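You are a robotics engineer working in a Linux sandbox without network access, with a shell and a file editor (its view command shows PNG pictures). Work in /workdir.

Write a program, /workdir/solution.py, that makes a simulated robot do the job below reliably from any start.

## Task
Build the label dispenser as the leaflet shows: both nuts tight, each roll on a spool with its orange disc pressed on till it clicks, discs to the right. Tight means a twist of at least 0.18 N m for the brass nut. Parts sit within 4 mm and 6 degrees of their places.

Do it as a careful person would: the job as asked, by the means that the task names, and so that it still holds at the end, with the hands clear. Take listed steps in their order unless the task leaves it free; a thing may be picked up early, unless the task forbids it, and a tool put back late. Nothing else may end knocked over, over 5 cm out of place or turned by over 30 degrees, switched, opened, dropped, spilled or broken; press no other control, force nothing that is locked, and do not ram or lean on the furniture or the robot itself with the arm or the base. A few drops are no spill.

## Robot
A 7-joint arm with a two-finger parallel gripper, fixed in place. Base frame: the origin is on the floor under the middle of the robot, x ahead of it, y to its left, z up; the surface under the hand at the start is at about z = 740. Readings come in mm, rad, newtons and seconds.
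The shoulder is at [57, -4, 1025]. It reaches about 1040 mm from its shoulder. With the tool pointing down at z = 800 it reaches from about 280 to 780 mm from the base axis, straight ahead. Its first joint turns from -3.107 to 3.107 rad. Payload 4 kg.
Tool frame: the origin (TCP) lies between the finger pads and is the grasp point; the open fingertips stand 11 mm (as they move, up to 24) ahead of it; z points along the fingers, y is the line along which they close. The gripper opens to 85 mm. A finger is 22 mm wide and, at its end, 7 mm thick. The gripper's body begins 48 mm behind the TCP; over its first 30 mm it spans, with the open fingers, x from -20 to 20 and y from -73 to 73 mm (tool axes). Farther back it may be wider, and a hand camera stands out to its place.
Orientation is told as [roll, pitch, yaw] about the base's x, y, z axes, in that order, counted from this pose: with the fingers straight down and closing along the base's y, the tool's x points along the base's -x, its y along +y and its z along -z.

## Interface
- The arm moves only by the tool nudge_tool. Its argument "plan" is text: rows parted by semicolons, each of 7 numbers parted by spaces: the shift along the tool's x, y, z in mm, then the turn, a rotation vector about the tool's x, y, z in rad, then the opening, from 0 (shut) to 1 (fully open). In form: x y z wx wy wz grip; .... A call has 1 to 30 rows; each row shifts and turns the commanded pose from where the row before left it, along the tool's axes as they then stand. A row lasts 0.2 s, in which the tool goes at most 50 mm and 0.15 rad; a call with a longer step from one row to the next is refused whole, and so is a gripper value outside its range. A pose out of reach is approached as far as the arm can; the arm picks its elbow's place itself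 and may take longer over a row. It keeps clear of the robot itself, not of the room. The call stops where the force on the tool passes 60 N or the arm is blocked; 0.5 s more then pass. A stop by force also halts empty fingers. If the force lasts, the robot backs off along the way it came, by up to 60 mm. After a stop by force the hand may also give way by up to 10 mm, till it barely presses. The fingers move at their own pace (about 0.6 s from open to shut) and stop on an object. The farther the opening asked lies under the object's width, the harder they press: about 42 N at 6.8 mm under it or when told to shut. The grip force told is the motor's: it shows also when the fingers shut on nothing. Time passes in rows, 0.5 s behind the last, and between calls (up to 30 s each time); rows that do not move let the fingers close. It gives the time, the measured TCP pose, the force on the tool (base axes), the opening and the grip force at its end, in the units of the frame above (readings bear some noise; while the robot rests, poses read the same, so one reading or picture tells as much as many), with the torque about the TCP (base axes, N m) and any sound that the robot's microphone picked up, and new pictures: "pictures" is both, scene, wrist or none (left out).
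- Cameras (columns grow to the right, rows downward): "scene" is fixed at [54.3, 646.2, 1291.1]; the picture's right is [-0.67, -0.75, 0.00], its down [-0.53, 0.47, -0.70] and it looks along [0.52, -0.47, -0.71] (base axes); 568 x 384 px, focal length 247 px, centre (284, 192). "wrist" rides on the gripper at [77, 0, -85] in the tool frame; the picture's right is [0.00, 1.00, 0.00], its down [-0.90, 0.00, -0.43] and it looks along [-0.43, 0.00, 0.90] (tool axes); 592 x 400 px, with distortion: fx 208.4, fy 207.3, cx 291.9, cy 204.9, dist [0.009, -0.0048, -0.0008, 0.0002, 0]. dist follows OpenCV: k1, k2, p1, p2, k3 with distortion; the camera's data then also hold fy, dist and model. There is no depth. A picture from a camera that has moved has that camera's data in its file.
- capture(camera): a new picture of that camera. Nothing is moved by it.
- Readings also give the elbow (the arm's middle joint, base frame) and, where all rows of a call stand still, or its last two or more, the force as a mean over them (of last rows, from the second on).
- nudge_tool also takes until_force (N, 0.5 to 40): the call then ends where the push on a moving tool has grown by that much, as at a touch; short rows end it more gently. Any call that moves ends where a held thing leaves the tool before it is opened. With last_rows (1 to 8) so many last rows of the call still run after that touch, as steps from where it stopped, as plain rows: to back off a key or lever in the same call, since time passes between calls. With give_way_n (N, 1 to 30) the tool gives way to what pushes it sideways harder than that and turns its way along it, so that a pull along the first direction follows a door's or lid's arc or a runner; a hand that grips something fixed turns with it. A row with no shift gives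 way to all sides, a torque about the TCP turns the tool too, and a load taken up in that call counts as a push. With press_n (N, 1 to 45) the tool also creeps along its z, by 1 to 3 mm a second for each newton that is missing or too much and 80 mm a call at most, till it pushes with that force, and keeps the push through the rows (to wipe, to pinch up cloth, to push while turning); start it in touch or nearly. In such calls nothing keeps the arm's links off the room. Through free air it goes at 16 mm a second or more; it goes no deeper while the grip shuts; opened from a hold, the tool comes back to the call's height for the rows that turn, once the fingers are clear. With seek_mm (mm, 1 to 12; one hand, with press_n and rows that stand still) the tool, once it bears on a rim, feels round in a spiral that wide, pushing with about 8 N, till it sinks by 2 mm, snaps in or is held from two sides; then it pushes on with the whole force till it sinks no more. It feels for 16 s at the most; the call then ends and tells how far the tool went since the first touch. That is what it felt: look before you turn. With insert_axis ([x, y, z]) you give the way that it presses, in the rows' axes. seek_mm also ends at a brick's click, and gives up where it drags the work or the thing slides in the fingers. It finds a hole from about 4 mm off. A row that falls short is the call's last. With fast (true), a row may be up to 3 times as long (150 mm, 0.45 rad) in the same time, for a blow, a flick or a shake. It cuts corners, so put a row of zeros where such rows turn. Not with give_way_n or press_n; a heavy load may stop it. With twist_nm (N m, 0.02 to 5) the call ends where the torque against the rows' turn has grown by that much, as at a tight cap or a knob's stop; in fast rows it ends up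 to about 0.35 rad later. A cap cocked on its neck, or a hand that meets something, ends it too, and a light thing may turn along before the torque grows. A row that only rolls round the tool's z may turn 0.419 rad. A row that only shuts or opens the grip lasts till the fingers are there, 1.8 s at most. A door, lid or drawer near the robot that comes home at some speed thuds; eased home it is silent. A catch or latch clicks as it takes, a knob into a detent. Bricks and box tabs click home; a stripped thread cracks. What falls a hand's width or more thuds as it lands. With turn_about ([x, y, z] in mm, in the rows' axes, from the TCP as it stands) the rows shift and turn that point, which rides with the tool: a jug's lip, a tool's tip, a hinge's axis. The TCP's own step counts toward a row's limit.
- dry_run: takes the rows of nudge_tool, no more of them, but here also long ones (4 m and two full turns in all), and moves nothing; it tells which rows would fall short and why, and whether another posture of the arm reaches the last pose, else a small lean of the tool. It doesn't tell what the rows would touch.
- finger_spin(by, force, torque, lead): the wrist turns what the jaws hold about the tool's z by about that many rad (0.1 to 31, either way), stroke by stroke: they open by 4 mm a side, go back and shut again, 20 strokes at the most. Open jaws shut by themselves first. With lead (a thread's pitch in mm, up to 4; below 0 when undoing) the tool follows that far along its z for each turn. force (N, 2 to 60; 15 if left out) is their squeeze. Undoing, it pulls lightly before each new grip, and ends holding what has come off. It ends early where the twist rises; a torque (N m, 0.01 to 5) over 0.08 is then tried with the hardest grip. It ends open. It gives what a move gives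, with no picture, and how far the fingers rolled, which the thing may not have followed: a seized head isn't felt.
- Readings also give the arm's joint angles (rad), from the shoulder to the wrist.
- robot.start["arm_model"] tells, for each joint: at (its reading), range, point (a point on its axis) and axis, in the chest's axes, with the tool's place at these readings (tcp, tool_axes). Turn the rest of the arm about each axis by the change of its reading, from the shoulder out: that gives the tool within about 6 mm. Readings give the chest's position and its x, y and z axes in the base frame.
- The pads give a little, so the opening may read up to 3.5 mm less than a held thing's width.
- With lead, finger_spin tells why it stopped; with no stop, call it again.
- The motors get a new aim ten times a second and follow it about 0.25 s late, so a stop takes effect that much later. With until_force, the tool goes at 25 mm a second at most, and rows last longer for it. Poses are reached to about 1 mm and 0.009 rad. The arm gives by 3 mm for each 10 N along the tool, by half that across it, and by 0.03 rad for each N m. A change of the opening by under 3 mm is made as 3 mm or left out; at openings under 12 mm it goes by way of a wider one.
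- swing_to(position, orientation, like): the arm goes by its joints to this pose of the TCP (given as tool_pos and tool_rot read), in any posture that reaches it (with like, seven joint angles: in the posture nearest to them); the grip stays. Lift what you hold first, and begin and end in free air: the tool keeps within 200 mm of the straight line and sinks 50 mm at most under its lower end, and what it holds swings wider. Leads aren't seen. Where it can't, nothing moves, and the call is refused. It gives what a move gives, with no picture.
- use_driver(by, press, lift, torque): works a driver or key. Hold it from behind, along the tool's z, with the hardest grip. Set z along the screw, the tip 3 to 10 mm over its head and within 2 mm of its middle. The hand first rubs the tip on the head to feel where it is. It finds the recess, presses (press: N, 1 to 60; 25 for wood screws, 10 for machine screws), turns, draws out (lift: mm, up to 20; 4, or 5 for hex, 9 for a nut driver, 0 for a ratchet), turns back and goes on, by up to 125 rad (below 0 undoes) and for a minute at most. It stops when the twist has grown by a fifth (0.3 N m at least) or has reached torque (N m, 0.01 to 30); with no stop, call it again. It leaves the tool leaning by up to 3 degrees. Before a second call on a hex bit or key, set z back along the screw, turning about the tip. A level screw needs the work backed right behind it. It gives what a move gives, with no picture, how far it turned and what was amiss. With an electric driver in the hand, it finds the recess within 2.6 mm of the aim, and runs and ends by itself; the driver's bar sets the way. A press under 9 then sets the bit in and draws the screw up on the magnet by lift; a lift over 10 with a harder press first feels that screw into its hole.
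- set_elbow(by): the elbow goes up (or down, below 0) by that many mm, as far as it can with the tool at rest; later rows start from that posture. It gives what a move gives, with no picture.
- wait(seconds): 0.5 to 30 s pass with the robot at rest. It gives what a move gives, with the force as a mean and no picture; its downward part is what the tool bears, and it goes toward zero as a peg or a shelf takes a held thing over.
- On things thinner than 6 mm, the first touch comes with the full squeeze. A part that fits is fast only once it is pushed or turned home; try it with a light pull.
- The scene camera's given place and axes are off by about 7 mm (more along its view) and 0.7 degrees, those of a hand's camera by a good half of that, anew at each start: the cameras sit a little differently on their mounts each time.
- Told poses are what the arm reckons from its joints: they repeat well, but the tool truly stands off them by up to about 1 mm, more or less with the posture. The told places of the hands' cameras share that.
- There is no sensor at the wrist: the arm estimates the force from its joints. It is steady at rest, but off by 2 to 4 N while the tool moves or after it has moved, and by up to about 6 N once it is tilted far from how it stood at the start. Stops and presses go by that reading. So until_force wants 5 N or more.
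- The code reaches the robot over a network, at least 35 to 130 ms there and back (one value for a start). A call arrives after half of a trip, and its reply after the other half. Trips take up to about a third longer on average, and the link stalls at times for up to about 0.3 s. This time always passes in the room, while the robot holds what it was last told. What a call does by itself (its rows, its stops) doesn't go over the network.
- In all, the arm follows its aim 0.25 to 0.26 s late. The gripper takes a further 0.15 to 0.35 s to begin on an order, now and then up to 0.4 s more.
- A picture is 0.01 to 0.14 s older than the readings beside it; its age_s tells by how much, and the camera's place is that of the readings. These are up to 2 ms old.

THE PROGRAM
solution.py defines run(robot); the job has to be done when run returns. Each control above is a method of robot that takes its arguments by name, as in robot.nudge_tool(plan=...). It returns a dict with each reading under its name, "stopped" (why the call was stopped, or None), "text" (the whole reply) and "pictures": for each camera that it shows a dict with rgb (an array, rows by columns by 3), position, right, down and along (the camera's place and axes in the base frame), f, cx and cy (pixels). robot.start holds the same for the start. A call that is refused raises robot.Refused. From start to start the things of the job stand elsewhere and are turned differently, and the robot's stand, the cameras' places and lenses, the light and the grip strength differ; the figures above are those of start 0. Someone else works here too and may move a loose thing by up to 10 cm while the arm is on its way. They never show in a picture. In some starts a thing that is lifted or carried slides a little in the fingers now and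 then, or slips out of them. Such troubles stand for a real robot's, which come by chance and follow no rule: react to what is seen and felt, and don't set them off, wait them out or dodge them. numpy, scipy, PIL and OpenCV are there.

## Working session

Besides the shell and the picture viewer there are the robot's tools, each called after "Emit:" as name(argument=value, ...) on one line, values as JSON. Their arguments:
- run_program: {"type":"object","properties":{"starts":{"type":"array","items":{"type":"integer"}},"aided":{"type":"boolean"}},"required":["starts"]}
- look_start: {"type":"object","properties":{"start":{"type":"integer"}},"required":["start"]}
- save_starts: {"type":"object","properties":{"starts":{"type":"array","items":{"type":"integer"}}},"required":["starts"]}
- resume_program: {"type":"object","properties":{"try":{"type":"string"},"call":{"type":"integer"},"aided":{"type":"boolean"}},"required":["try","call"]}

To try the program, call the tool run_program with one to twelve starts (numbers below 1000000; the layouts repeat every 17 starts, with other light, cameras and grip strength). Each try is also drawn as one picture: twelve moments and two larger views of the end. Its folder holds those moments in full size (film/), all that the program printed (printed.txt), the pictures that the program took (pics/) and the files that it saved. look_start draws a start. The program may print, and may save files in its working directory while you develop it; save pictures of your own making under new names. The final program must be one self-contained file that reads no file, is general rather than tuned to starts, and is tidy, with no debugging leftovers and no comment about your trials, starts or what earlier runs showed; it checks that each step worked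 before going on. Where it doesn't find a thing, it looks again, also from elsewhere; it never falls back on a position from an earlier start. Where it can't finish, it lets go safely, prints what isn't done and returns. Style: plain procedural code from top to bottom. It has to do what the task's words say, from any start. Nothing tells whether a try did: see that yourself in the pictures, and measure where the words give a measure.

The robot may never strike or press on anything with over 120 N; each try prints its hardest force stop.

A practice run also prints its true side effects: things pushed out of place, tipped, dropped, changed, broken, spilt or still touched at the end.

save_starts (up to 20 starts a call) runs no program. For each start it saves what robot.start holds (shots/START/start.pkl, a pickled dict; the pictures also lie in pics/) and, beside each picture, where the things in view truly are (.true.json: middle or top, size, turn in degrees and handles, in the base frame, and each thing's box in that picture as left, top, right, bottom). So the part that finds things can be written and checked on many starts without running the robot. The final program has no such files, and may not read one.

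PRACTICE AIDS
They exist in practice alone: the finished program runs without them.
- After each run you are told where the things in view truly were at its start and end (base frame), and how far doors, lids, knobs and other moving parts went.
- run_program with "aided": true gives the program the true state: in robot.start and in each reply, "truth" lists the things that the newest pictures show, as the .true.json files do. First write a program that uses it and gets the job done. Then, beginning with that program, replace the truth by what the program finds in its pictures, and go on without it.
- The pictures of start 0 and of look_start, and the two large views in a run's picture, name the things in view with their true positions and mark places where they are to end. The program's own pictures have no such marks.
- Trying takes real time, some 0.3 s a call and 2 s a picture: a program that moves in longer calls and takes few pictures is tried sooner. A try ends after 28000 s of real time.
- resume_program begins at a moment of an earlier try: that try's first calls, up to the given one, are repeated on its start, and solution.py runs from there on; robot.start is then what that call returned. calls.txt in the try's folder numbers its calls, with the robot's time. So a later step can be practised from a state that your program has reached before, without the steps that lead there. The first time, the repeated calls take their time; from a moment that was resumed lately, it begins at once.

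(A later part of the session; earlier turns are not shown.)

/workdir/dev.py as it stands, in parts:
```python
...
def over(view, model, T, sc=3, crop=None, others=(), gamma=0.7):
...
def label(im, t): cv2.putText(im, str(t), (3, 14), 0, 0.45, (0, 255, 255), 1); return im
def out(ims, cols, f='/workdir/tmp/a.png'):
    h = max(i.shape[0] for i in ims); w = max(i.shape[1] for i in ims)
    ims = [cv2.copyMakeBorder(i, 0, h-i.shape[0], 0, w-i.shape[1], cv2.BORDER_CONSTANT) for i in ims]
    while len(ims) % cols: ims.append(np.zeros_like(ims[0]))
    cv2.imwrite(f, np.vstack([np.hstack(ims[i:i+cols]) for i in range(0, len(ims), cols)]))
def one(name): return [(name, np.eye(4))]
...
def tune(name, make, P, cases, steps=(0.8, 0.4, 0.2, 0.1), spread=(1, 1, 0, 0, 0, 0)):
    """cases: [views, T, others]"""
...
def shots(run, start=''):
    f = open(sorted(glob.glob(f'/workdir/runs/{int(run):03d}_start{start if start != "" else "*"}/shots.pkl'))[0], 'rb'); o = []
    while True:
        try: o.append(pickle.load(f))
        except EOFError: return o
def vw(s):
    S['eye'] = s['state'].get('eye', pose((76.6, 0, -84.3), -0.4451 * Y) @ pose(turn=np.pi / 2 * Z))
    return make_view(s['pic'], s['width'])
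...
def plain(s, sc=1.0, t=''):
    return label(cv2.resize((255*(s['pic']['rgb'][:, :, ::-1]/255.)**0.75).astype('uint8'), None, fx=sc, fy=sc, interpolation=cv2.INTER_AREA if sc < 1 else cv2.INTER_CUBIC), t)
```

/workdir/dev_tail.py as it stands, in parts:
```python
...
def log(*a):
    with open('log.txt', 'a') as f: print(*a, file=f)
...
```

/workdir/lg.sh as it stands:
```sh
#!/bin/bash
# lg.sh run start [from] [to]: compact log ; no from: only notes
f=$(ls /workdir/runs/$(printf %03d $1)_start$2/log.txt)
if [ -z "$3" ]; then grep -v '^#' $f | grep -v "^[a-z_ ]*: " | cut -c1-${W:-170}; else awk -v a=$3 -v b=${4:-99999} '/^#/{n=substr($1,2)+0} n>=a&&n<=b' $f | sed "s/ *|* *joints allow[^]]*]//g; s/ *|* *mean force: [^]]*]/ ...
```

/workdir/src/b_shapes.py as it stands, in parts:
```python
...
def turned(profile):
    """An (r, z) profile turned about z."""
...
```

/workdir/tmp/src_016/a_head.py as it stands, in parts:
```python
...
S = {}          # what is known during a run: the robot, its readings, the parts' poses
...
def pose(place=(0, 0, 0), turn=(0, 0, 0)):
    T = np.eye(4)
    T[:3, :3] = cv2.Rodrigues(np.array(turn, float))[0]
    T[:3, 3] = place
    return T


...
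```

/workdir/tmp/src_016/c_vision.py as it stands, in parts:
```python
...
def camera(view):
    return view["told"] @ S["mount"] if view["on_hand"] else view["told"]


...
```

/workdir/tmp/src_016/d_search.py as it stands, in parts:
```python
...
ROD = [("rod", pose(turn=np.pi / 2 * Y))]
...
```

Emit:
run_program(starts=[18,22,26,24], aided=true)

```text
start 18: the program ran to its end; ended at 642 s after 336 calls; force stops 0; side effects: none; picture: runs/017_start18/film.png
truly, at the start (base frame, mm): dispenser base middle [517.0, 366.0, 763.0], turned -46.0 degrees; side plate middle [317.0, 651.0, 769.0], turned -45.0 degrees; side plate middle [327.0, 613.0, 769.0], turned -46.0 degrees; side plate middle [385.0, 601.0, 769.0], turned -49.0 degrees; side plate middle [432.0, 557.0, 769.0], turned -46.0 degrees; locking bar middle [424.0, 290.0, 746.0], turned -44.0 degrees; steel rod middle [379.0, 256.0, 757.0], turned 53.0 degrees; rubber rod middle [353.0, 221.0, 757.0], turned 53.0 degrees; spool middle [577.0, 125.0, 780.0], turned -48.0 degrees; red label roll middle [739.0, 89.0, 760.0], turned -30.0 degrees; spool middle [644.0, 186.0, 780.0], turned -48.0 degrees; yellow label roll middle [851.0, 211.0, 760.0], turned 51.0 degrees; spool middle [710.0, 247.0, 780.0], turned -48.0 degrees; blue label roll middle [668.0, 8.0, 760.0], turned 160.0 degrees; brass nut middle [114.0, 479.0, 747.0], turned 139.0 degrees; brass nut middle [205.0, 343.0, 747.0], turned -55.0 degrees
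truly, at the end (base frame, mm): dispenser base middle [517.0, 369.0, 763.0], turned -47.0 degrees; side plate middle [446.0, 444.0, 777.0], turned -47.0 degrees; side plate middle [493.0, 394.0, 777.0], turned -47.0 degrees; side plate middle [541.0, 344.0, 777.0], turned -47.0 degrees; side plate middle [587.0, 293.0, 777.0], turned -47.0 degrees; locking bar middle [565.0, 413.0, 768.0], turned 133.0 degrees; steel rod middle [379.0, 256.0, 757.0], turned 53.0 degrees; rubber rod middle [353.0, 221.0, 757.0], turned 53.0 degrees; spool middle [577.0, 125.0, 780.0], turned -48.0 degrees; red label roll middle [739.0, 89.0, 760.0], turned -30.0 degrees; spool middle [644.0, 186.0, 780.0], turned -48.0 degrees; yellow label roll middle [851.0, 211.0, 760.0], turned 51.0 degrees; spool middle [710.0, 247.0, 780.0], turned -48.0 degrees; blue label roll middle [668.0, 8.0, 760.0], turned 160.0 degrees; brass nut middle [658.0, 313.0, 781.0], turned 160.0 degrees; brass nut middle [469.0, 512.0, 783.0], turned 19.0 degrees
Trying again: the nut slipped out of the fingers.
Trying again: the nut is not between the fingers.
Trying again: the nut is not between the fingers.
Trying again: the nut is not between the fingers.
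Trying again: the nut is not between the fingers.
Trying again: the nut is not between the fingers.
Stopped (it went wrong five times). Not done: the nuts, the rods, the red roll, the yellow roll, the blue roll.

start 22: the program ran to its end; ended at 391 s after 215 calls; force stops 3, the hardest at 66 N; side effects: none; picture: runs/017_start22/film.png
truly, at the start (base frame, mm): dispenser base middle [522.0, 472.0, 763.0], turned -39.0 degrees; side plate middle [299.0, 698.0, 769.0], turned -48.0 degrees; side plate middle [343.0, 678.0, 769.0], turned -43.0 degrees; side plate middle [361.0, 633.0, 769.0], turned -47.0 degrees; side plate middle [388.0, 603.0, 769.0], turned -47.0 degrees; locking bar middle [403.0, 373.0, 746.0], turned -41.0 degrees; steel rod middle [361.0, 337.0, 757.0], turned 49.0 degrees; rubber rod middle [332.0, 304.0, 757.0], turned 49.0 degrees; spool middle [602.0, 218.0, 780.0], turned -41.0 degrees; red label roll middle [762.0, 188.0, 760.0], turned -57.0 degrees; spool middle [660.0, 286.0, 780.0], turned -41.0 degrees; yellow label roll middle [856.0, 358.0, 760.0], turned -43.0 degrees; spool middle [719.0, 354.0, 780.0], turned -41.0 degrees; blue label roll middle [725.0, 112.0, 760.0], turned 35.0 degrees; brass nut middle [158.0, 539.0, 747.0], turned 132.0 degrees; brass nut middle [187.0, 435.0, 747.0], turned -46.0 degrees
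truly, at the end (base frame, mm): dispenser base middle [522.0, 472.0, 763.0], turned -39.0 degrees; side plate middle [494.0, 506.0, 787.0], turned -39.0 degrees; side plate middle [349.0, 686.0, 769.0], turned -42.0 degrees; side plate middle [550.0, 450.0, 777.0], turned -39.0 degrees; side plate middle [603.0, 406.0, 777.0], turned -39.0 degrees; locking bar middle [403.0, 373.0, 746.0], turned -41.0 degrees; steel rod middle [361.0, 337.0, 757.0], turned 49.0 degrees; rubber rod middle [332.0, 304.0, 757.0], turned 49.0 degrees; spool middle [602.0, 218.0, 780.0], turned -41.0 degrees; red label roll middle [762.0, 188.0, 760.0], turned -57.0 degrees; spool middle [660.0, 286.0, 780.0], turned -41.0 degrees; yellow label roll middle [856.0, 358.0, 760.0], turned -43.0 degrees; spool middle [719.0, 354.0, 780.0], turned -41.0 degrees; blue label roll middle [725.0, 112.0, 760.0], turned 35.0 degrees; brass nut middle [158.0, 539.0, 747.0], turned 132.0 degrees; brass nut middle [187.0, 435.0, 747.0], turned -46.0 degrees
Trying again: the plate slipped out of the fingers.
Trying again: the arm was stopped on its way.
Trying again: the arm was stopped on its way.
Trying again: the arm was stopped on its way.
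Trying again: the arm was stopped on its way.
Stopped (it went wrong five times). Not done: the side plates, the locking bar, the nuts, the rods, the red roll, the yellow roll, the blue roll.

start 26: the program ran to its end; ended at 343 s after 203 calls; force stops 0; side effects: none; picture: runs/017_start26/film.png
truly, at the start (base frame, mm): dispenser base middle [520.0, 49.0, 763.0], turned -92.0 degrees; side plate middle [534.0, 400.0, 769.0], turned -90.0 degrees; side plate middle [673.0, 337.0, 769.0], turned -96.0 degrees; side plate middle [538.0, 287.0, 769.0], turned -92.0 degrees; side plate middle [566.0, 241.0, 769.0], turned -94.0 degrees; locking bar middle [658.0, -20.0, 746.0], turned 89.0 degrees; steel rod middle [373.0, 117.0, 757.0], turned 4.0 degrees; rubber rod middle [329.0, 114.0, 757.0], turned 4.0 degrees; spool middle [390.0, -162.0, 780.0], turned -88.0 degrees; red label roll middle [525.0, -252.0, 760.0], turned -29.0 degrees; spool middle [480.0, -159.0, 780.0], turned -88.0 degrees; yellow label roll middle [689.0, -272.0, 760.0], turned 96.0 degrees; spool middle [570.0, -157.0, 780.0], turned -88.0 degrees; blue label roll middle [428.0, -251.0, 760.0], turned -20.0 degrees; brass nut middle [304.0, 403.0, 747.0], turned -58.0 degrees; brass nut middle [266.0, 174.0, 747.0], turned -73.0 degrees
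truly, at the end (base frame, mm): dispenser base middle [520.0, 49.0, 763.0], turned -92.0 degrees; side plate middle [521.0, 83.0, 777.0], turned -93.0 degrees; side plate middle [519.0, 14.0, 777.0], turned -93.0 degrees; side plate middle [516.0, -54.0, 777.0], turned -92.0 degrees; side plate middle [571.0, 218.0, 759.0], turned -94.0 degrees; locking bar middle [658.0, -20.0, 746.0], turned 89.0 degrees; steel rod middle [373.0, 117.0, 757.0], turned 4.0 degrees; rubber rod middle [329.0, 114.0, 757.0], turned 4.0 degrees; spool middle [390.0, -162.0, 780.0], turned -88.0 degrees; red label roll middle [525.0, -252.0, 760.0], turned -29.0 degrees; spool middle [480.0, -159.0, 780.0], turned -88.0 degrees; yellow label roll middle [689.0, -272.0, 760.0], turned 96.0 degrees; spool middle [570.0, -157.0, 780.0], turned -88.0 degrees; blue label roll middle [428.0, -251.0, 760.0], turned -20.0 degrees; brass nut middle [266.0, 174.0, 747.0], turned -73.0 degrees; clip disc middle [310.0, 334.0, 748.0], turned 93.0 degrees
Trying again: the plate slipped out of the fingers.
Trying again: the plate is not where it was.
Trying again: the plate is not where it was.
Trying again: the plate is not where it was.
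Trying again: the plate is not where it was.
Trying again: the plate is not where it was.
Stopped (it went wrong five times). Not done: the side plates, the locking bar, the nuts, the rods, the red roll, the yellow roll, the blue roll.

start 24: the program ran to its end; ended at 1293 s after 725 calls; force stops 0; side effects: none; picture: runs/017_start24/film.png
truly, at the start (base frame, mm): dispenser base middle [550.0, 0.0, 763.0], turned -88.0 degrees; side plate middle [524.0, 338.0, 769.0], turned -89.0 degrees; side plate middle [524.0, 292.0, 769.0], turned -99.0 degrees; side plate middle [529.0, 250.0, 769.0], turned -90.0 degrees; side plate middle [537.0, 200.0, 769.0], turned -83.0 degrees; locking bar middle [403.0, 10.0, 746.0], turned -91.0 degrees; steel rod middle [330.0, 26.0, 757.0], turned -6.0 degrees; rubber rod middle [287.0, 31.0, 757.0], turned -6.0 degrees; spool middle [437.0, -214.0, 780.0], turned -87.0 degrees; red label roll middle [448.0, -327.0, 760.0], turned 163.0 degrees; spool middle [527.0, -210.0, 780.0], turned -87.0 degrees; yellow label roll middle [721.0, -183.0, 760.0], turned -94.0 degrees; spool middle [596.0, -322.0, 773.0], turned 168.0 degrees; blue label roll middle [325.0, -360.0, 760.0], turned 103.0 degrees; brass nut middle [319.0, 294.0, 747.0], turned 121.0 degrees; brass nut middle [282.0, 234.0, 747.0], turned 131.0 degrees
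truly, at the end (base frame, mm): dispenser base middle [551.0, 1.0, 763.0], turned -89.0 degrees; side plate middle [550.0, 104.0, 777.0], turned -89.0 degrees; side plate middle [551.0, 35.0, 777.0], turned -89.0 degrees; side plate middle [552.0, -34.0, 777.0], turned -89.0 degrees; side plate middle [553.0, -103.0, 777.0], turned -89.0 degrees; locking bar middle [615.0, 1.0, 768.0], turned 91.0 degrees; steel rod middle [491.0, -2.0, 775.0], turned -179.0 degrees; rubber rod middle [516.0, 0.0, 775.0], turned -179.0 degrees; spool middle [555.0, 69.0, 794.0], turned -179.0 degrees; red label roll middle [555.0, 70.0, 793.0], turned -179.0 degrees; spool middle [557.0, 0.0, 794.0], turned -179.0 degrees; yellow label roll middle [557.0, 1.0, 793.0], turned -180.0 degrees; spool middle [617.0, -207.0, 780.0], turned 73.0 degrees; blue label roll middle [325.0, -360.0, 760.0], turned 103.0 degrees; brass nut middle [618.0, -135.0, 781.0], turned 98.0 degrees; brass nut middle [613.0, 139.0, 781.0], turned -168.0 degrees
Trying again: the nut is not between the fingers.
Trying again: the nut sits askew.
Trying again: the nut sits askew.
Trying again: the arm was stopped on its way.
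Trying again: the unit sits askew.
Stopped (not found: unit). Not done: the yellow roll, the blue roll.
```

```bash
cd /workdir; for s in 18 22 26; do echo "=== $s"; n=$(grep -B3 '^DROP' runs/017_start$s/log.txt | grep '^#' | head -1 | cut -d' ' -f1 | tr -d '#'); W=130 ./lg.sh 17 $s $((n-1)) $((n+5)) | cut -c1-170;  ./lg.sh 17 $s | sed -n '/^DROP/,$p' | head -14 | cut -c1-140; done
```

```text
=== 18
#156 fit_nuts>take>lower 6 {'until_force': 6} t322 [115.9, 476.3, 767.7] F [0.4, -0.5, 2.7] M [0.02, -0.05, -0.08] w 39.7 0.0 q [ 
left -0.4 off 0.3
#157 fit_nuts>take>set_fingers 1  t323 [116.8, 475.7, 768.1] F [-0.6, -0.3, 2.1] M [0.01, -0.11, -0.12] w 29.9 36.9 q [ 1.2  0.7 -
#158 fit_nuts>insert>bring>travel 21  t324 [117.4, 475.4, 863.5] F [-0.4, -1.1, -0.1] M [0.19, -0.02, -0.08] w 0.0 26.7 q [ 1.2  0
DROP nut
#159 fit_nuts>insert>bring>travel wait {'seconds': 1.5} t326 [117.3, 475.5, 863.3] F [-1.0, -0.2, 1.2] M [0.04, -0.13, -0.08] w 0.
#160 fit_nuts>insert>bring>travel>pic PIC 36
TRUTH [(146, 513, 747, 140, 180), (469, 513, 783, 19, 0)]
TROUBLE the nut slipped out of the fingers
#161 fit_nuts>free_hand>set_fingers 1  t328 [117.3, 475.5, 863.3] F [-1.0, -0.2, 1.0] M [0.04, -0.13, -0.09] w 8.1 0.0 q [ 1.2  0.
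#162 fit_nuts>free_hand 1  t329 [117.3, 475.5, 863.3] F [-1.0, -0.3, 1.3] M [0.05, -0.13, -0.08] w 8.1 0.2 q [ 1.2  0.5 -0.2  1.8 
DROP nut
TRUTH [(146, 513, 747, 140, 180), (469, 513, 783, 19, 0)]
TROUBLE the nut slipped out of the fingers
gone nut 0.0
missing ['nut']
found nut [150.96 516.1  740.     0.  ] 0.41
take nut [150.96 516.1  740.     0.  ] cost 4.0 tilt 7
again nut [2.3  2.39 0.   0.  ] 0.14
sought 0.55 [144.29 513.62 740.     0.  ]
take nut [144.29 513.62 740.     0.  ] cost 3.1 tilt 0
again nut [ 2.3  -0.26  0.    0.  ] 0.65
close [-1.04 -0.02  0.    0.  ] 0.0
take nut [146.59 513.37 740.     0.  ] cost 3.2 tilt 0
again nut [ 3.44 -0.54  0.    0.  ] 0.0
=== 22
#56 fit_plates>take>lower 8 {'until_force': 6} t103 [296.0, 695.0, 795.5] F [-0.2, 0.6, 3.0] M [-0.01, 0.03, 0.13] w 22.8 0.1 q [ 
left 0.4 off 0.3
#57 fit_plates>take>set_fingers 1  t105 [296.0, 695.0, 795.6] F [0.1, 0.8, 3.1] M [-0.03, 0.08, 0.13] w 14.0 30.7 q [ 1.4  1.1  0.
#58 fit_plates>insert>bring>travel 14  t108 [493.3, 490.9, 891.7] F [1.4, 1.0, 1.7] M [-0.02, 0.24, 0.07] w 0.0 25.1 q [ 0.9  0.7 
DROP plate
#59 fit_plates>insert>bring>travel wait {'seconds': 1.5} t110 [493.3, 491.0, 891.7] F [0.8, 0.8, 2.0] M [-0.05, 0.16, 0.03] w 0.0 
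#60 fit_plates>insert>bring>travel>pic PIC 18
TRUTH [(490, 502, 787, -40, 0), (343, 678, 769, -43, 0), (550, 450, 777, -39, 0), (603, 406, 777, -39, 0)]
TROUBLE the plate slipped out of the fingers
#61 fit_plates>free_hand>set_fingers 1  t112 [493.3, 491.0, 891.7] F [0.7, 0.8, 2.1] M [-0.05, 0.14, 0.02] w 8.0 0.0 q [ 0.9  0.7 
#62 fit_plates>free_hand 1  t112 [493.3, 491.0, 891.7] F [0.8, 1.0, 2.4] M [-0.08, 0.16, 0.02] w 8.0 0.0 q [ 0.9  0.7  0.   1.3 -0
DROP plate
TRUTH [(490, 502, 787, -40, 0), (343, 678, 769, -43, 0), (550, 450, 777, -39, 0), (603, 406, 777, -39, 0)]
TROUBLE the plate slipped out of the fingers
gone plate 0.01
found plate [993.57 143.4  740.    47.17] 0.45
take plate [342.84 677.08 740.   -42.93] cost 2.5 tilt 18
again plate [ 0.03  0.14  0.   -0.12] 0.73
close [0.   0.08 0.   0.08] 0.65
left -0.1 off 0.1
TROUBLE the arm was stopped on its way
gone plate 0.0
found plate [ 96.06 801.67 740.    66.7 ] 0.43
take plate [344.81 680.81 733.19 -43.51] cost 2.7 tilt 10
again plate [ 1.3   1.4   0.   -0.03] 0.58
=== 26
#40 fit_plates>take>lower 8 {'until_force': 6} t81 [565.8, 241.1, 793.3] F [-0.2, -2.0, 1.3] M [0.15, -0.11, -0.02] w 22.3 0.0 q [
left 0.4 off 0.3
#41 fit_plates>take>set_fingers 1  t82 [565.7, 241.0, 793.3] F [-0.2, -2.2, 1.4] M [0.14, -0.1, -0.01] w 13.9 42.2 q [ 0.4  0.9 -0
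#42 fit_plates>insert>bring>travel 12  t84 [554.7, 196.2, 889.3] F [-1.1, 0.1, -1.1] M [-0.04, -0.1, -0.01] w 0.0 34.0 q [ 0.3  0.
DROP plate
#43 fit_plates>insert>bring>travel wait {'seconds': 1.5} t86 [555.0, 196.5, 889.2] F [-1.4, -0.4, -0.6] M [0.02, -0.12, -0.04] w 0
#44 fit_plates>insert>bring>travel>pic PIC 14
TRUTH [(534, 400, 769, -90, 0), (673, 337, 769, -96, 0), (516, -54, 777, -92, 0), (571, 218, 759, -94, 65)]
TROUBLE the plate slipped out of the fingers
#45 fit_plates>free_hand>set_fingers 1  t88 [555.0, 196.5, 889.3] F [-1.3, -0.3, -0.6] M [0.01, -0.12, -0.04] w 7.9 0.1 q [ 0.3  0
#46 fit_plates>free_hand 1  t89 [555.0, 196.5, 889.3] F [-1.3, -0.3, -0.5] M [0.02, -0.1, -0.04] w 7.9 0.1 q [ 0.3  0.7 -0.1  1.4 
DROP plate
TRUTH [(534, 400, 769, -90, 0), (673, 337, 769, -96, 0), (516, -54, 777, -92, 0), (571, 218, 759, -94, 65)]
TROUBLE the plate slipped out of the fingers
gone plate 0.13
missing ['plate']
found plate [672.61 336.99 740.   -96.  ] 0.73
take plate [672.61 336.99 740.   -96.  ] cost 2.1 tilt 10
again plate [0.35 0.01 0.   0.03] 0.71
close [ 0.04  0.    0.   -0.03] 0.65
left 0.0 off 0.2
   in hand plate [-0.2  -0.72 -0.  ] -0.0 0.75
   in hand plate [-0.44 -0.68  0.31] -0.0 0.77
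follow base [0.56 0.04 0.   0.05] 0.62
seated -0.13
```

```bash
cd /workdir && cat > t19.py <<'E'
from dev import *
ims = []
for st in (18, 22, 26):
    sh = shots(17, st)
    k = [i for i, s in enumerate(sh) if s['name'].endswith('pic') and 'travel' in s['name']][0]
    ims += [plain(sh[k], 0.9, f'{st} {k}'), plain(sh[k + 1 + {18: 0, 22: 0, 26: 1}[st]], 0.9, f'{st} survey')]
out(ims, 2)
E
python t19.py
```

```text
(no output)
```

View /workdir/tmp/a.png

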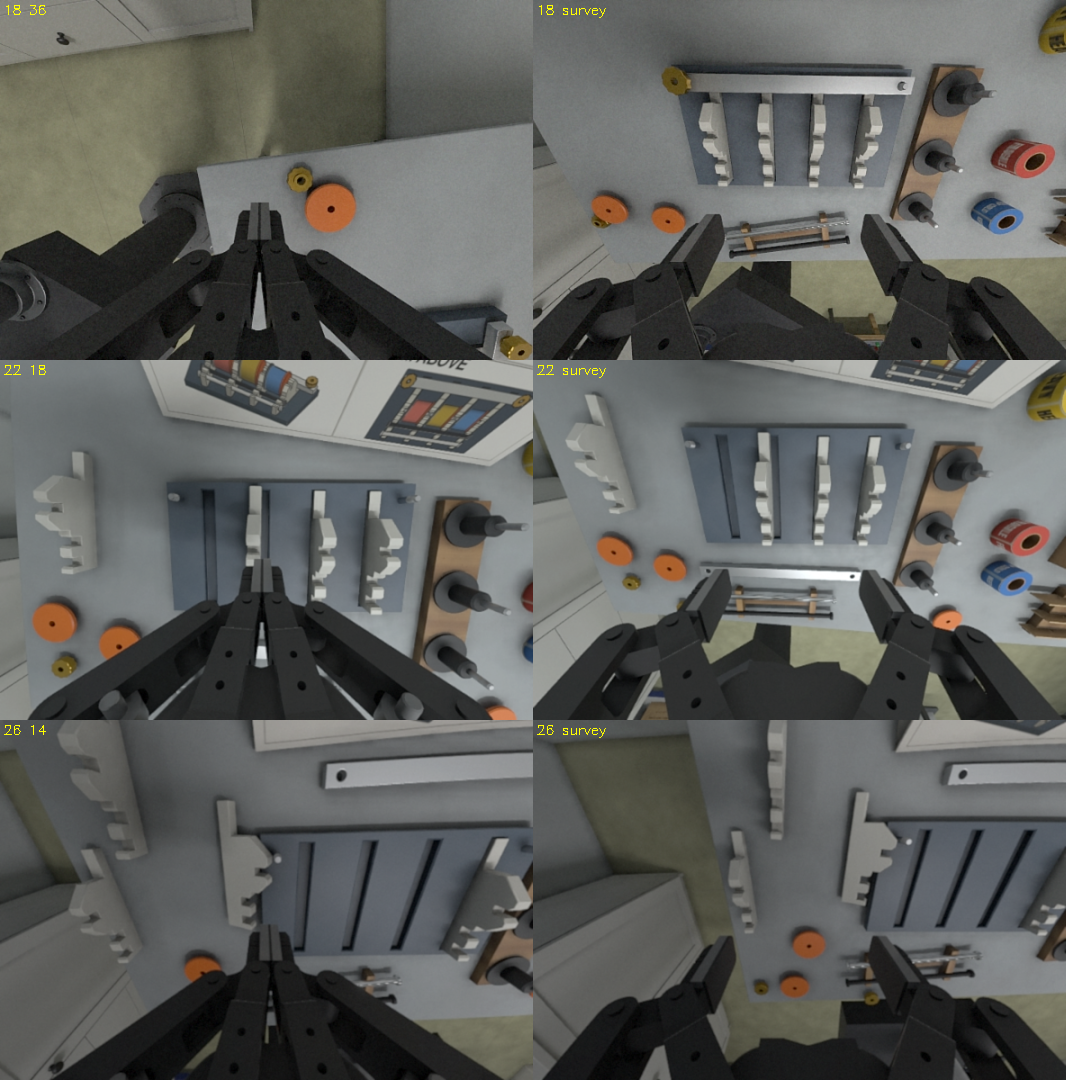

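```bash
cd /workdir && ./lg.sh 17 24 | sed -n '/DONE the locking/,$p' | grep -vE '^(again|close|left|   in hand (nut|red|yel|rub|ste)|SLID|found)' | awk '/^stroke/{printf "%s/%s ", $2, $NF; next} {print}' | cut -c1-330 | grep -v "^follow" | head -90
```

```text
DONE the locking bar
take nut [281.78 233.92 740.     0.  ] cost 1.1 tilt 0
seated -0.7
confirm nut [-0.29 -0.23  0.51] 0.68 | [ 4.28 -2.76 -6.15] [-4.53 -9.31 -0.6 ] 0.64
-0.24/30.0 -0.14/29.2 -0.3/29.2 -0.24/29.6 -0.16/30.0 -0.21/30.0 -0.26/29.2 -0.11/30.0 -0.08/30.0 -0.29/29.2 -0.22/29.2 -0.21/29.6 -0.04/30.0 -0.24/28.8 -0.04/29.2 -0.1/28.8 -0.06/29.2 TRUTH [(319, 294, 747, 121, 0), (613, 139, 783, -179, 0)]
take nut [317.56 293.73 740.     0.  ] cost 1.2 tilt 0
seated 2.1
confirm nut [-0.19 -0.79 -0.36] 0.68 | [ 0.06 -1.64 -2.33] [-0.48 -1.61 -2.32] 0.71
-0.2/30.0 -0.17/29.2 -0.22/29.2 -0.01/30.0 -0.08/28.8 -0.09/29.2 -0.17/29.6 -0.17/30.0 -0.11/29.6 -0.1/29.2 -0.18/28.8 -0.01/29.2 -0.15/29.6 -0.11/29.6 -0.14/28.8 -0.33/28.8 -0.34/29.6 -0.17/30.0 -0.08/29.2 0.01/29.6 twists 39.0 [-0.23 -0.1  -0.03 -0.19 -0.29 -0.25 -0.16 -0.22]
twists 0 [-0.28 -0.15  0.   -0.15 -0.07 -0.13 -0.16 -0.13]
holding 0.03
0.01/30.0 twists 39.0 [-0.25 -0.19 -0.34 -0.3  -0.28 -0.09 -0.27 -0.19]
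twists 0 [-0.1  -0.18 -0.25 -0.23 -0.28 -0.16 -0.2  -0.24]
holding 0.01
-0.31/0.0 TROUBLE the nut is not between the fingers
-0.28/29.6 twists 39.0 [-0.21 -0.25 -0.23 -0.14 -0.12 -0.2  -0.16 -0.24]
twists 0 [-0.09 -0.17 -0.25 -0.06 -0.16 -0.08 -0.2  -0.21]
holding 0.06
-0.06/30.0 twists 39.0 [-0.15 -0.17 -0.27 -0.14 -0.18 -0.17 -0.16 -0.26]
twists 0 [ 0.08  0.17 -0.15 -0.01  0.09  0.23  0.17  0.18]
holding 0.34
TRUTH [(619, -136, 781, 106, 0), (613, 138, 783, -178, 0)]
confirm nut [-0.43  0.05  1.55] 0.6 | [ 0.56 -1.45  6.48] [ 0.75 -0.45 -1.67] 0.73
TROUBLE the nut sits askew
0.0/30.0 0.01/30.0 -0.08/30.0 -0.04/30.0 0.02/30.0 0.17/30.0 0.02/30.0 0.16/30.0 0.07/30.0 0.21/30.0 -0.03/30.0 0.12/30.0 0.22/30.0 0.15/30.0 -0.1/30.0 0.2/29.6 0.13/29.6 0.14/29.6 twists 39.0 [-0.19 -0.2  -0.31 -0.29 -0.16 -0.31 -0.18 -0.24]
twists 0 [-0.25 -0.08  0.01  0.   -0.04 -0.19  0.29  0.19]
holding 0.34
TRUTH [(618, -136, 781, 98, 0), (613, 138, 783, -178, 0)]
confirm nut [-0.5   0.15  0.91] 0.67 | [-0.44 -0.33  3.69] [ 2.47  1.69 -1.12] 0.71
-0.08/29.6 -0.12/30.0 -0.1/29.2 twists 39.0 [-0.11 -0.21 -0.21 -0.1  -0.29 -0.34 -0.15 -0.18]
twists 0 [-0.07 -0.02  0.18  0.23  0.01 -0.02  0.12 -0.02]
holding 0.3
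TRUTH [(618, -136, 781, 98, 0), (614, 138, 781, -168, 0)]
confirm nut [-0.94 -0.71  0.92] 0.55 | [-0.15 -1.09  5.43] [ 4.59 -0.03  1.14] 0.68
TROUBLE the nut sits askew
0.06/30.0 0.05/30.0 -0.06/30.0 0.05/30.0 0.06/30.0 -0.05/30.0 0.03/30.0 0.02/30.0 0.14/30.0 -0.02/30.0 0.04/30.0 0.1/30.0 -0.01/30.0 0.18/30.0 0.07/30.0 twists 39.0 [-0.11 -0.32 -0.39 -0.34 -0.13 -0.26 -0.29 -0.24]
twists 0 [ 0.22  0.01  0.09  0.1  -0.37  0.13  0.22 -0.02]
holding 0.35
TRUTH [(618, -135, 781, 98, 0), (613, 139, 781, -168, 0)]
confirm nut [-0.69 -0.72  1.32] 0.64 | [ 0.39 -0.08  2.8 ] [ 4.42 -3.06  0.67] 0.62
0.01/29.6 twists 39.0 [-0.37 -0.11 -0.29 -0.18 -0.19 -0.26 -0.23 -0.13]
twists 0 [-0.03  0.28  0.12  0.02  0.06 -0.11  0.26  0.11]
holding 0.36
TRUTH [(618, -135, 781, 98, 0), (613, 139, 781, -168, 0)]
confirm nut [-0.31 -0.21  2.21] 0.69 | [ 0.32 -0.89  5.84] [2.51 0.12 2.65] 0.69
DONE the nuts
take rubber rod [286.37  31.33 757.    83.74] cost 3.6 tilt 16
seated 0.31
confirm rubber rod [-0.07  0.43  0.05] 0.46 | [-2.68  2.61  6.16] [-0.75 -0.86  0.04] 0.39
take steel rod [329.01  25.93 757.    84.02] cost 3.9 tilt 16
seated 0.23
confirm steel rod [ 1.28 -0.01 -0.88] 0.53 | [ 4.05  0.2  -1.93] [2.41 2.48 0.31] 0.55
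DONE the rods
take spool [ 596.75 -320.61  741.29   -0.07] cost 1.7 tilt 3
   in hand spool [-0.2  -0.23 -0.  ] 0.0 0.51
   in hand spool [-0.34 -0.27  1.31] -2.6 0.68
seated 5.21
pushed 0.01
confirm spool [-0.19 -0.18  1.15] 0.71 | [ 0.07 -0.54  1.97] [-0.69 -0.17  2.8 ] 0.7
take red roll [ 448.26 -326.75  740.      0.  ] cost 0.7 tilt 0
seated -0.4
confirm red roll [ 0.34 -0.67 -0.09] 0.86 | [ 0.34 -0.66 -0.07] [0.02 0.03 0.35] 0.85
take disc [ 341.02 -185.67  740.      0.  ] cost 2.8 tilt 0
   in hand disc [-0.43 -0.13 -0.  ] 0.0 0.57
   in hand disc [-2.29 -0.15  2.19] -0.4 0.66
seated 0.2
confirm disc [ 1.58 -1.13  4.17] 0.87 | [ 2.55 -1.44  5.93] [-0.08 -1.82  3.19] 0.85
touch 1.716450246311183
press 30 0.5164502463111376 True
TROUBLE the arm was stopped on its way
touch 0.6164502463111603
confirm disc [ 0.66 -0.87  3.29] 0.84 | [ 1.8  -0.92  6.09] [ 1.67 -2.02  2.3 ] 0.79
take unit [ 438.39 -215.15  747.3     2.79] cost 5.1 tilt 66
   in hand unit [ 0.55 -0.31 -0.  ] -0.0 0.52
   in hand unit [ 0.31 -0.52  0.33] 1.4 0.63
seated -0.03
confirm unit [-0.72 -0.45  0.78] 0.54 | [-0.01 -0.71  2.04] [-0.61 -3.72 -5.23] 0.64
DONE the red roll
take yellow roll [ 720.74 -182.35  740.      0.  ] cost 1.6 tilt 0
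seated -0.4
confirm yellow roll [ 0.03 -0.98  0.15] 0.85 | [-0.03 -0.87  0.3 ] [ 0.28  0.31 -0.93] 0.89
take disc [372.08 218.16 740.     0.  ] cost 3.7 tilt 8
   in hand disc [-1.34 -0.18 -0.  ] 0.0 0.49
   in hand disc [ 2.45 -0.35 -4.25] 2.3 0.71
seated 27.22
pushed 4.32
confirm disc [ 0.82 -0.98  3.5 ] 0.88 | [ 0.96 -0.67  4.09] [ 1.58 -0.27  2.75] 0.89
touch 1.9164502463111148
press 30 0.6164502463111603 True
confirm disc [ 1.   -0.44  2.88] 0.82 | [ 2.02 -0.63  5.41] [-0.3  -1.14  2.07] 0.86
```

```bash
cd /workdir && f=runs/017_start24/log.txt; grep -B5 "TROUBLE the nut is not between" $f | cut -c1-330 | sed 's/fit_nuts>attempt>//'; echo; grep -B3 "TROUBLE the arm was stopped" $f | cut -c1-420| sed 's/fit_roll>load_spool>attempt>//'; echo; ./lg.sh 17 24 | tail -22 | head -14; echo; grep -B2 -m1 "TROUBLE the arm was stopped" runs/017_start22/log.txt | cut -c1-420
```

```text
twists 0 [-0.1  -0.18 -0.25 -0.23 -0.28 -0.16 -0.2  -0.24]
#227 tighten>holding_twist>set_fingers 1  t458 [619.0, -135.4, 802.3] F [0.3, 0.2, -0.3] M [0.15, 0.08, -0.19] w 39.3 0.1 q [-0.4  0.9 -0.2  1.3  0.2  1.  -2.5]  
holding 0.01
#228 tighten>screw 12 {'fast': True} t463 [617.1, -107.1, 798.1] F [3.7, 11.6, 12.0] M [-0.28, 0.04, -0.31] w 0.0 20.7 q [-0.1  0.9  0.2  1.3 -0.2  1.  -2.2]  
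stroke -0.31 [3.7, 11.6, 12.0] 0.0
TROUBLE the nut is not between the fingers

#586 press_disc>lower 10 {'until_force': 30} t1070 [445.5, -220.1, 831.4] F [1.0, -0.1, 0.3] M [0.02, -0.05, -0.12] w 8.0 3.0 q [-0.3  0.5  0.3  1.9 -0.2  0.6  0.1]  heard: snap | stopped in row 10: the force on the tool changed by as much as was asked; the commanded pose now lies on the row's line, as far along as the tool got
press 30 0.5164502463111376 True
#587 press_disc>rise>move 2  t1071 [445.5, -220.3, 865.2] F [0.3, -0.2, -0.9] M [-0.05, -0.06, -0.33] w 15.5 0.2 q [-0.3  0.5  0.3  1.9 -0.2  0.7  0.1]  stopped in row 2: the held thing left the tool; the commanded pose is now the measured one
TROUBLE the arm was stopped on its way

take unit [ 527.87 -212.01  747.3     2.85] cost 7.7 tilt 58
again unit [-0.94 -0.45  0.    0.  ] 0.69
close [ 0.03 -0.08  0.    0.  ] 0.49
left -0.2 off 0.4
   in hand unit [0.98 0.12 0.  ] -0.0 0.54
   in hand unit [ 0.65 -0.1   0.83] 0.8 0.65
follow base [ 0.24 -0.3   0.   -0.44] 0.51
seated -0.15
follow base [-0.62  0.53  0.    0.45] 0.59
confirm unit [-0.62  1.02  0.98] 0.54 | [-0.33  1.01  3.16] [-0.04 -3.59 -2.13] 0.68
TROUBLE the unit sits askew
gone unit 0.05
missing ['unit']
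missing ['unit']

#87 fit_plates>attempt>fit_part>insert>bring>travel>move 3  t158 [498.4, 496.4, 861.6] F [-2.4, -4.5, 38.1] M [0.33, 0.12, 0.03] w 14.0 30.7 q [ 0.8  0.8 -0.   1.4  0.   0.6  0. ]  
#88 fit_plates>attempt>fit_part>insert>bring>travel>move 2  t160 [496.0, 495.7, 842.5] F [-0.6, -0.4, 4.3] M [-0.16, 0.19, 0.23] w 14.0 30.4 q [ 0.8  0.8 -0.   1.4  0.   0.6  0. ]  stops so far: 1, the hardest at 60 N | stopped in row 2: the force on the tool passed its limit at 60 N (the readings are from after the stop); the commanded pose is now the measured one
TROUBLE the arm was stopped on its way
```

```bash
cd /workdir && f=runs/017_start24/log.txt; grep -E "^#(19[0-9]|20[0-9]|21[89]|22[0-9]) " $f | sed 's/fit_nuts>attempt>tighten>//; s/{.fast.: True}//' | cut -c1-135 | awk 'NR<=8 || NR>=17'; sed -n '226,230p' runs/017_start24/calls.txt
```

```text
#190 holding_twist 1  t421 [618.8, -134.3, 800.9] F [0.7, -0.1, -0.6] M [-0.07, 0.18, -0.1] w 38.9 0.1 q [-0.3  0.9 -0.   1.3  0.   0.9
#191 holding_twist 1  t422 [618.8, -133.7, 800.9] F [-0.4, -0.3, -0.2] M [0.06, 0.08, -0.03] w 38.9 0.0 q [-0.2  0.9 -0.   1.3  0.   0.
#192 holding_twist 1  t423 [619.6, -134.3, 802.1] F [-0.2, 0.9, 0.9] M [-0.17, -0.13, -0.19] w 38.9 0.1 q [-0.2  0.9  0.   1.3 -0.   0.
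#193 holding_twist 1  t424 [619.0, -134.2, 800.8] F [-0.3, 0.7, -0.1] M [-0.13, 0.04, -0.29] w 38.9 0.2 q [-0.2  0.9  0.1  1.3 -0.   0.
#194 holding_twist 1  t425 [618.8, -134.2, 801.2] F [0.1, 0.7, -0.4] M [-0.22, 0.02, -0.25] w 38.9 0.0 q [-0.2  0.9  0.1  1.3 -0.1  0.9
#195 holding_twist 1  t425 [619.2, -133.8, 801.6] F [-1.3, 1.2, 0.1] M [-0.1, -0.14, -0.16] w 38.9 0.1 q [-0.2  0.9  0.1  1.3 -0.1  0.9
#196 holding_twist 1  t426 [618.8, -134.0, 801.7] F [-0.3, -0.3, -0.7] M [-0.09, -0.04, -0.22] w 38.9 0.1 q [-0.2  0.9  0.1  1.3 -0.1  
#197 holding_twist 3  t428 [617.1, -133.4, 801.9] F [-3.2, 1.1, 2.7] M [-0.13, 0.27, -0.3] w 29.6 32.2 q [-0.5  0.9 -0.5  1.3  0.4  1. 
#206 holding_twist>set_fingers 1  t435 [620.0, -133.8, 799.9] F [-1.1, 0.1, -0.1] M [-0.16, -0.09, -0.12] w 39.3 0.0 q [-0.4  0.9 -0.2 
#207 screw 12  t440 [619.1, -137.0, 801.5] F [-9.6, 2.7, 0.1] M [0.17, -0.03, 0.01] w 30.0 32.2 q [ 0.   0.9  0.5  1.3 -0.5  1.  -2.1] 
#208 screw>set_fingers 1  t442 [619.5, -136.9, 801.6] F [-1.2, 0.4, 0.1] M [-0.05, -0.09, -0.09] w 38.9 0.0 q [ 0.   0.9  0.5  1.3 -0.5
#209 holding_twist 3  t443 [623.9, -136.1, 802.3] F [0.8, 0.2, -0.1] M [-0.04, 0.15, -0.35] w 38.9 0.0 q [-0.3  0.9 -0.1  1.3  0.1  0.9
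#218 holding_twist 3  t451 [623.5, -136.2, 802.7] F [7.1, -3.7, 0.7] M [-0.04, 0.0, -0.24] w 28.8 31.5 q [-0.5  0.9 -0.4  1.3  0.4  1. 
#219 holding_twist 1  t451 [620.0, -136.5, 802.6] F [8.3, -5.9, 1.6] M [-0.12, -0.11, -0.1] w 28.8 31.4 q [-0.5  0.9 -0.4  1.3  0.4  1.
#220 holding_twist 1  t452 [619.9, -136.3, 802.6] F [9.5, -8.2, 2.7] M [-0.19, -0.15, -0.18] w 28.8 31.7 q [-0.4  0.9 -0.4  1.3  0.4  1
#221 holding_twist 1  t453 [619.7, -136.1, 802.6] F [9.3, -10.1, 3.0] M [-0.18, -0.14, -0.25] w 28.8 32.4 q [-0.4  0.9 -0.3  1.3  0.3  
#222 holding_twist 1  t454 [619.5, -136.0, 802.5] F [9.6, -12.0, 4.7] M [-0.09, -0.22, -0.23] w 28.8 32.5 q [-0.4  0.9 -0.3  1.3  0.3  
#223 holding_twist 1  t454 [619.1, -135.8, 802.4] F [11.0, -15.2, 6.7] M [-0.01, -0.31, -0.28] w 28.8 31.8 q [-0.4  0.9 -0.3  1.3  0.3 
#224 holding_twist 1  t455 [619.0, -135.6, 802.4] F [10.0, -16.6, 9.6] M [-0.22, -0.2, -0.16] w 28.8 31.8 q [-0.4  0.9 -0.3  1.3  0.3  
#225 holding_twist 1  t456 [618.9, -135.3, 802.2] F [9.4, -17.6, 11.2] M [-0.26, -0.08, -0.2] w 28.8 31.6 q [-0.4  0.9 -0.3  1.3  0.2  
#226 holding_twist 1  t457 [619.0, -135.3, 802.3] F [8.7, -17.8, 11.4] M [-0.26, -0.16, -0.24] w 28.8 32.0 q [-0.4  0.9 -0.2  1.3  0.2 
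#227 holding_twist>set_fingers 1  t458 [619.0, -135.4, 802.3] F [0.3, 0.2, -0.3] M [0.15, 0.08, -0.19] w 39.3 0.1 q [-0.4  0.9 -0.2  1.
#228 screw 12  t463 [617.1, -107.1, 798.1] F [3.7, 11.6, 12.0] M [-0.28, 0.04, -0.31] w 0.0 20.7 q [-0.1  0.9  0.2  1.3 -0.2  1.  -2.2]
#229 fit_nuts>attempt>free_hand>set_fingers 1  t465 [617.4, -104.0, 798.7] F [-0.9, 5.5, 2.6] M [-0.26, 0.18, -0.28] w 7.6 0.0 q [-0.1 
226 456.6 s nudge_tool
227 458.2 s nudge_tool
228 463.0 s nudge_tool
229 464.6 s nudge_tool
230 466.0 s nudge_tool
```

```bash
cd /workdir && cat > t20.py <<'E'
import re, glob
for f in sorted(glob.glob('runs/01[4-7]_*/log.txt')):
    L = [l for l in open(f) if not l.startswith('#')]
    for i, l in enumerate(L[:-3]):
        if l.startswith('   in hand') and L[i+1].startswith('   in hand'):
            p = lambda s: [float(x) for x in re.findall(r'-?\d+\.\d*', s)]
            a, b = p(l), p(L[i+1])
            if abs(b[2]) > 2 or abs(b[3]) > 2.5 or abs(b[0] - a[0]) > 2:
                seat = [x.strip() for x in L[i+2:i+7] if x.startswith(('seated', 'pushed'))]
                print(f[5:16], l.split('[')[0][11:], a[-1], b, seat)
E
python t20.py
```

```text
015_start17 plate  0.79 [0.05, -0.01, -0.05, -0.0, 0.78] []
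015_start36 bar  0.74 [2.0, -0.02, 2.89, -1.1, 0.76] ['seated -0.07']
015_start36 bar  0.72 [2.55, -0.02, 2.71, -1.5, 0.8] ['seated -0.07']
015_start53 rubber rod  0.55 [-0.4, 0.09, 2.74, 1.2, 0.54] ['seated 0.1']
015_start53 steel rod  0.33 [1.06, -0.06, 5.14, -2.3, 0.45] ['seated 0.98']
015_start53 steel rod  0.36 [-1.5, 0.3, 4.02, -2.0, 0.6] ['seated 0.98']
015_start53 disc  0.55 [-0.35, -0.23, -1.39, 3.8, 0.62] []
015_start53 unit  0.39 [0.11, 0.08, 1.45, 3.3, 0.59] ['seated -4.67']
015_start53 unit  0.33 [-2.62, -0.8, 2.42, 1.1, 0.55] ['seated -4.67']
015_start53 disc  0.59 [-2.33, -0.21, 1.69, 1.3, 0.58] []
016_start17 rubber rod  0.65 [1.9, 0.33, -3.07, -2.9, 0.64] ['seated 0.14']
016_start17 steel rod  0.48 [0.46, 0.65, 5.63, -1.8, 0.56] ['seated -0.16']
016_start17 disc  0.48 [0.61, 0.2, -3.31, 2.2, 0.6] ['seated 3.59', 'pushed 3.19']
016_start20 rubber rod  0.75 [-1.72, -0.31, 4.28, 2.4, 0.71] ['seated -0.09']
016_start20 steel rod  0.36 [-0.09, -0.42, 15.99, 1.0, 0.64] ['seated 0.62']
016_start20 disc  0.46 [-2.79, -0.1, 1.61, 0.5, 0.66] ['seated 20.32', 'pushed 20.32']
016_start21 nut  0.68 [-2.28, -0.31, 2.39, -1.8, 0.72] ['seated 4.69', 'pushed 4.69']
016_start21 nut  0.32 [2.24, -0.21, -4.48, -1.3, 0.33] ['seated 3.22', 'pushed 2.32']
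017_start18 bar  0.86 [1.9, 0.45, 0.62, -1.3, 0.87] ['seated 4.16', 'pushed 3.76']
017_start22 plate  0.34 [8.03, 0.07, -7.99, 5.7, 0.41] []
017_start24 rubber rod  0.63 [-1.45, -0.2, 2.16, 2.0, 0.65] ['seated 0.31']
017_start24 steel rod  0.51 [3.17, 0.25, 10.47, -0.7, 0.6] ['seated 0.23']
017_start24 spool  0.51 [-0.34, -0.27, 1.31, -2.6, 0.68] ['seated 5.21', 'pushed 0.01']
017_start24 disc  0.57 [-2.29, -0.15, 2.19, -0.4, 0.66] ['seated 0.2']
017_start24 disc  0.49 [2.45, -0.35, -4.25, 2.3, 0.71] ['seated 27.22', 'pushed 4.32']
```

```bash
cd /workdir && cat > t21.py <<'E'
from dev import *
def mk(r, low, top, bore, ch): return turned([(bore, 0), (12, 0), (12, low), (r, low), (r, top), (bore, top)])
ims = []; cases = []; far = []
for run, st in ((16, 17), (16, 20), (17, 24)):
    sh = shots(run, st)
    for k, s in enumerate(sh):
        if s['state']['held'] and s['state']['held']['kind'] == 'disc':
            S.update(s['state']); v = vw(s); T = v['tool'] @ S['in hand']
            v['told'] = camera(v); v['on_hand'] = False
            im = over(v, one('disc'), T, 4, (520, 400)); 
            raw = over(v, [('stud', pose((0, 0, 2000)))], T, 4) if 0 else None
            ims.append(label(im, f'{st} {k}'))
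out(ims, 2)
E
python t21.py
```

```text
(no output)
```

View /workdir/tmp/a.png

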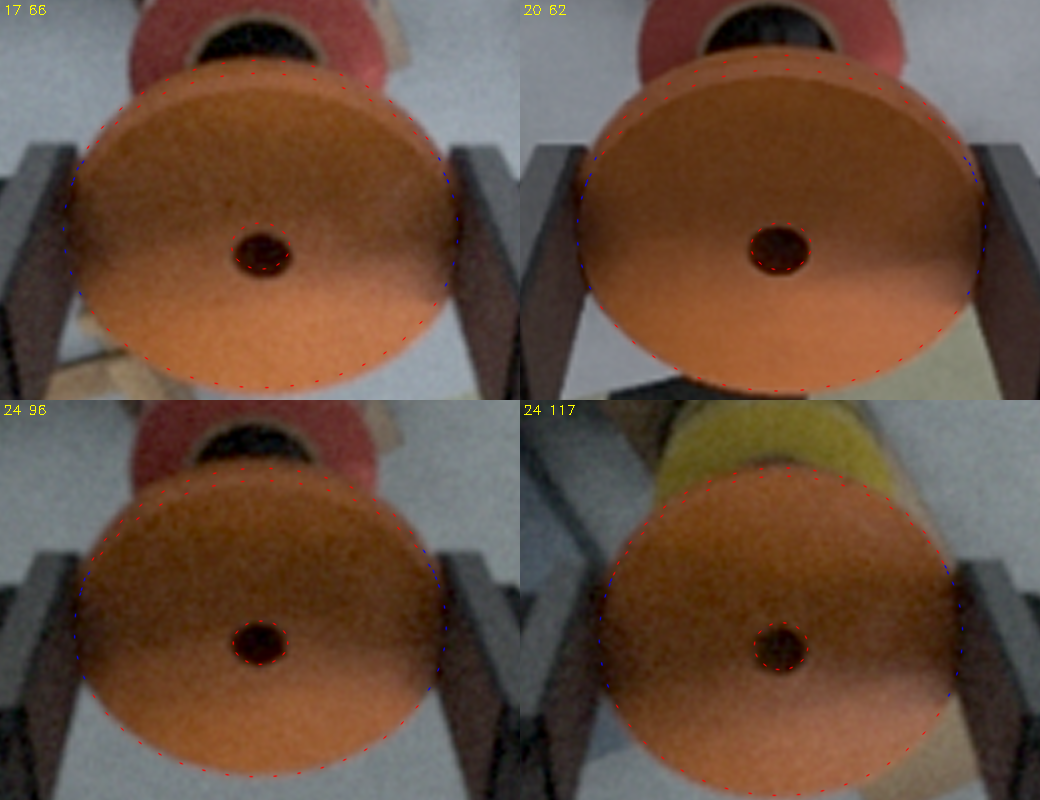

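```bash
cd /workdir && cat > t21.py <<'E'
from dev import *
def mk(low, top, bore, r=28.5): return turned([(bore, 0), (12, 0), (12, low), (r, low), (r, top), (bore, top)])
def frozen(s):
    S.update(s['state']); v = vw(s); v['told'] = camera(v); v['on_hand'] = False; return v
held, close, nuts_h, nuts_c, ims = [], [], [], [], []
for run, st in ((16, 17), (16, 20), (17, 24), (16, 21)):
    sh = shots(run, st)
    for k, s in enumerate(sh):
        h = s['state']['held']
        if h and h['kind'] == 'disc' and 'bring' in s['name']:
            v = frozen(s); held.append([[v], v['tool'] @ S['in hand'] @ pose((0, 0, 0)), ()])
            close.append([[frozen(sh[k-2]), frozen(sh[k-1])], h['home'], ()])
        if h and h['kind'] == 'nut' and 'bring' in s['name'] and st != 21:
            v = frozen(s); nuts_h.append([[v], v['tool'] @ S['in hand'], ()])
            nuts_c.append([[frozen(sh[k-2]), frozen(sh[k-1])], h['home'], ()])
        if h and h['kind'] == 'steel rod' and 'bring' in s['name'] and st in (20, 24):
            v = frozen(s); ims.append(over(v, ROD, v['tool'] @ S['in hand'], 2, None)[:600, 340:840])
out(ims, 2)
for name, c in (('held', held), ('close', close), ('both', held + close)):
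    print(name); tune('disc', mk, dict(low=13, top=17, bore=4.4, r=28.5), c, steps=(0.4, 0.2), spread=(2, 2, 0, 0, 0, 0))
def nut(r, low, top, bore): return turned([(bore, 0), (9, 0), (9, low), (r, low), (r, top), (bore, top)])
for name, c in (('held', nuts_h), ('close', nuts_c)):
    print(name); tune('nut', nut, dict(r=14.1, low=3.8, top=14.8, bore=4), c, steps=(0.4, 0.2), spread=(2, 2, 0, 0, 0, 0))
E
python t21.py | cut -c1-90; ./lg.sh 16 20 | grep -A9 "take steel"
```

```text
held
disc 0.411 {'low': 12.6, 'top': 17.2, 'bore': 4.4, 'r': 28.5} [array([511.77, 148.9 , 835.
close
disc 0.505 {'low': 14.0, 'top': 17, 'bore': 4.0, 'r': 28.5} [array([166.81, 403.61, 740.  
both
disc 0.475 {'low': 13, 'top': 17, 'bore': 4.0, 'r': 28.5} [array([511.93, 148.91, 835.26, 
held
nut 0.478 {'r': 13.7, 'low': 4.4, 'top': 14.8, 'bore': 4} [array([420.31, 546.73, 802.44, 
close
nut 0.451 {'r': 13.7, 'low': 4.8, 'top': 15.0, 'bore': 4} [array([204.34, 301.42, 740.  , 
take steel rod [320.68 296.85 757.   143.19] cost 4.5 tilt 14
again steel rod [ 0.04 -0.2   0.   -0.33] 0.52
close [-0.35 -0.05  0.    0.24] 0.38
left 0.1 off 0.3
   in hand steel rod [ 1.22 -0.06  0.  ] -0.0 0.36
   in hand steel rod [-0.09 -0.42 15.99] 1.0 0.64
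SLID
follow base [-0.06 -0.62  0.   -0.04] 0.71
seated 0.62
follow base [-0.1  -0.01  0.    0.03] 0.61
```

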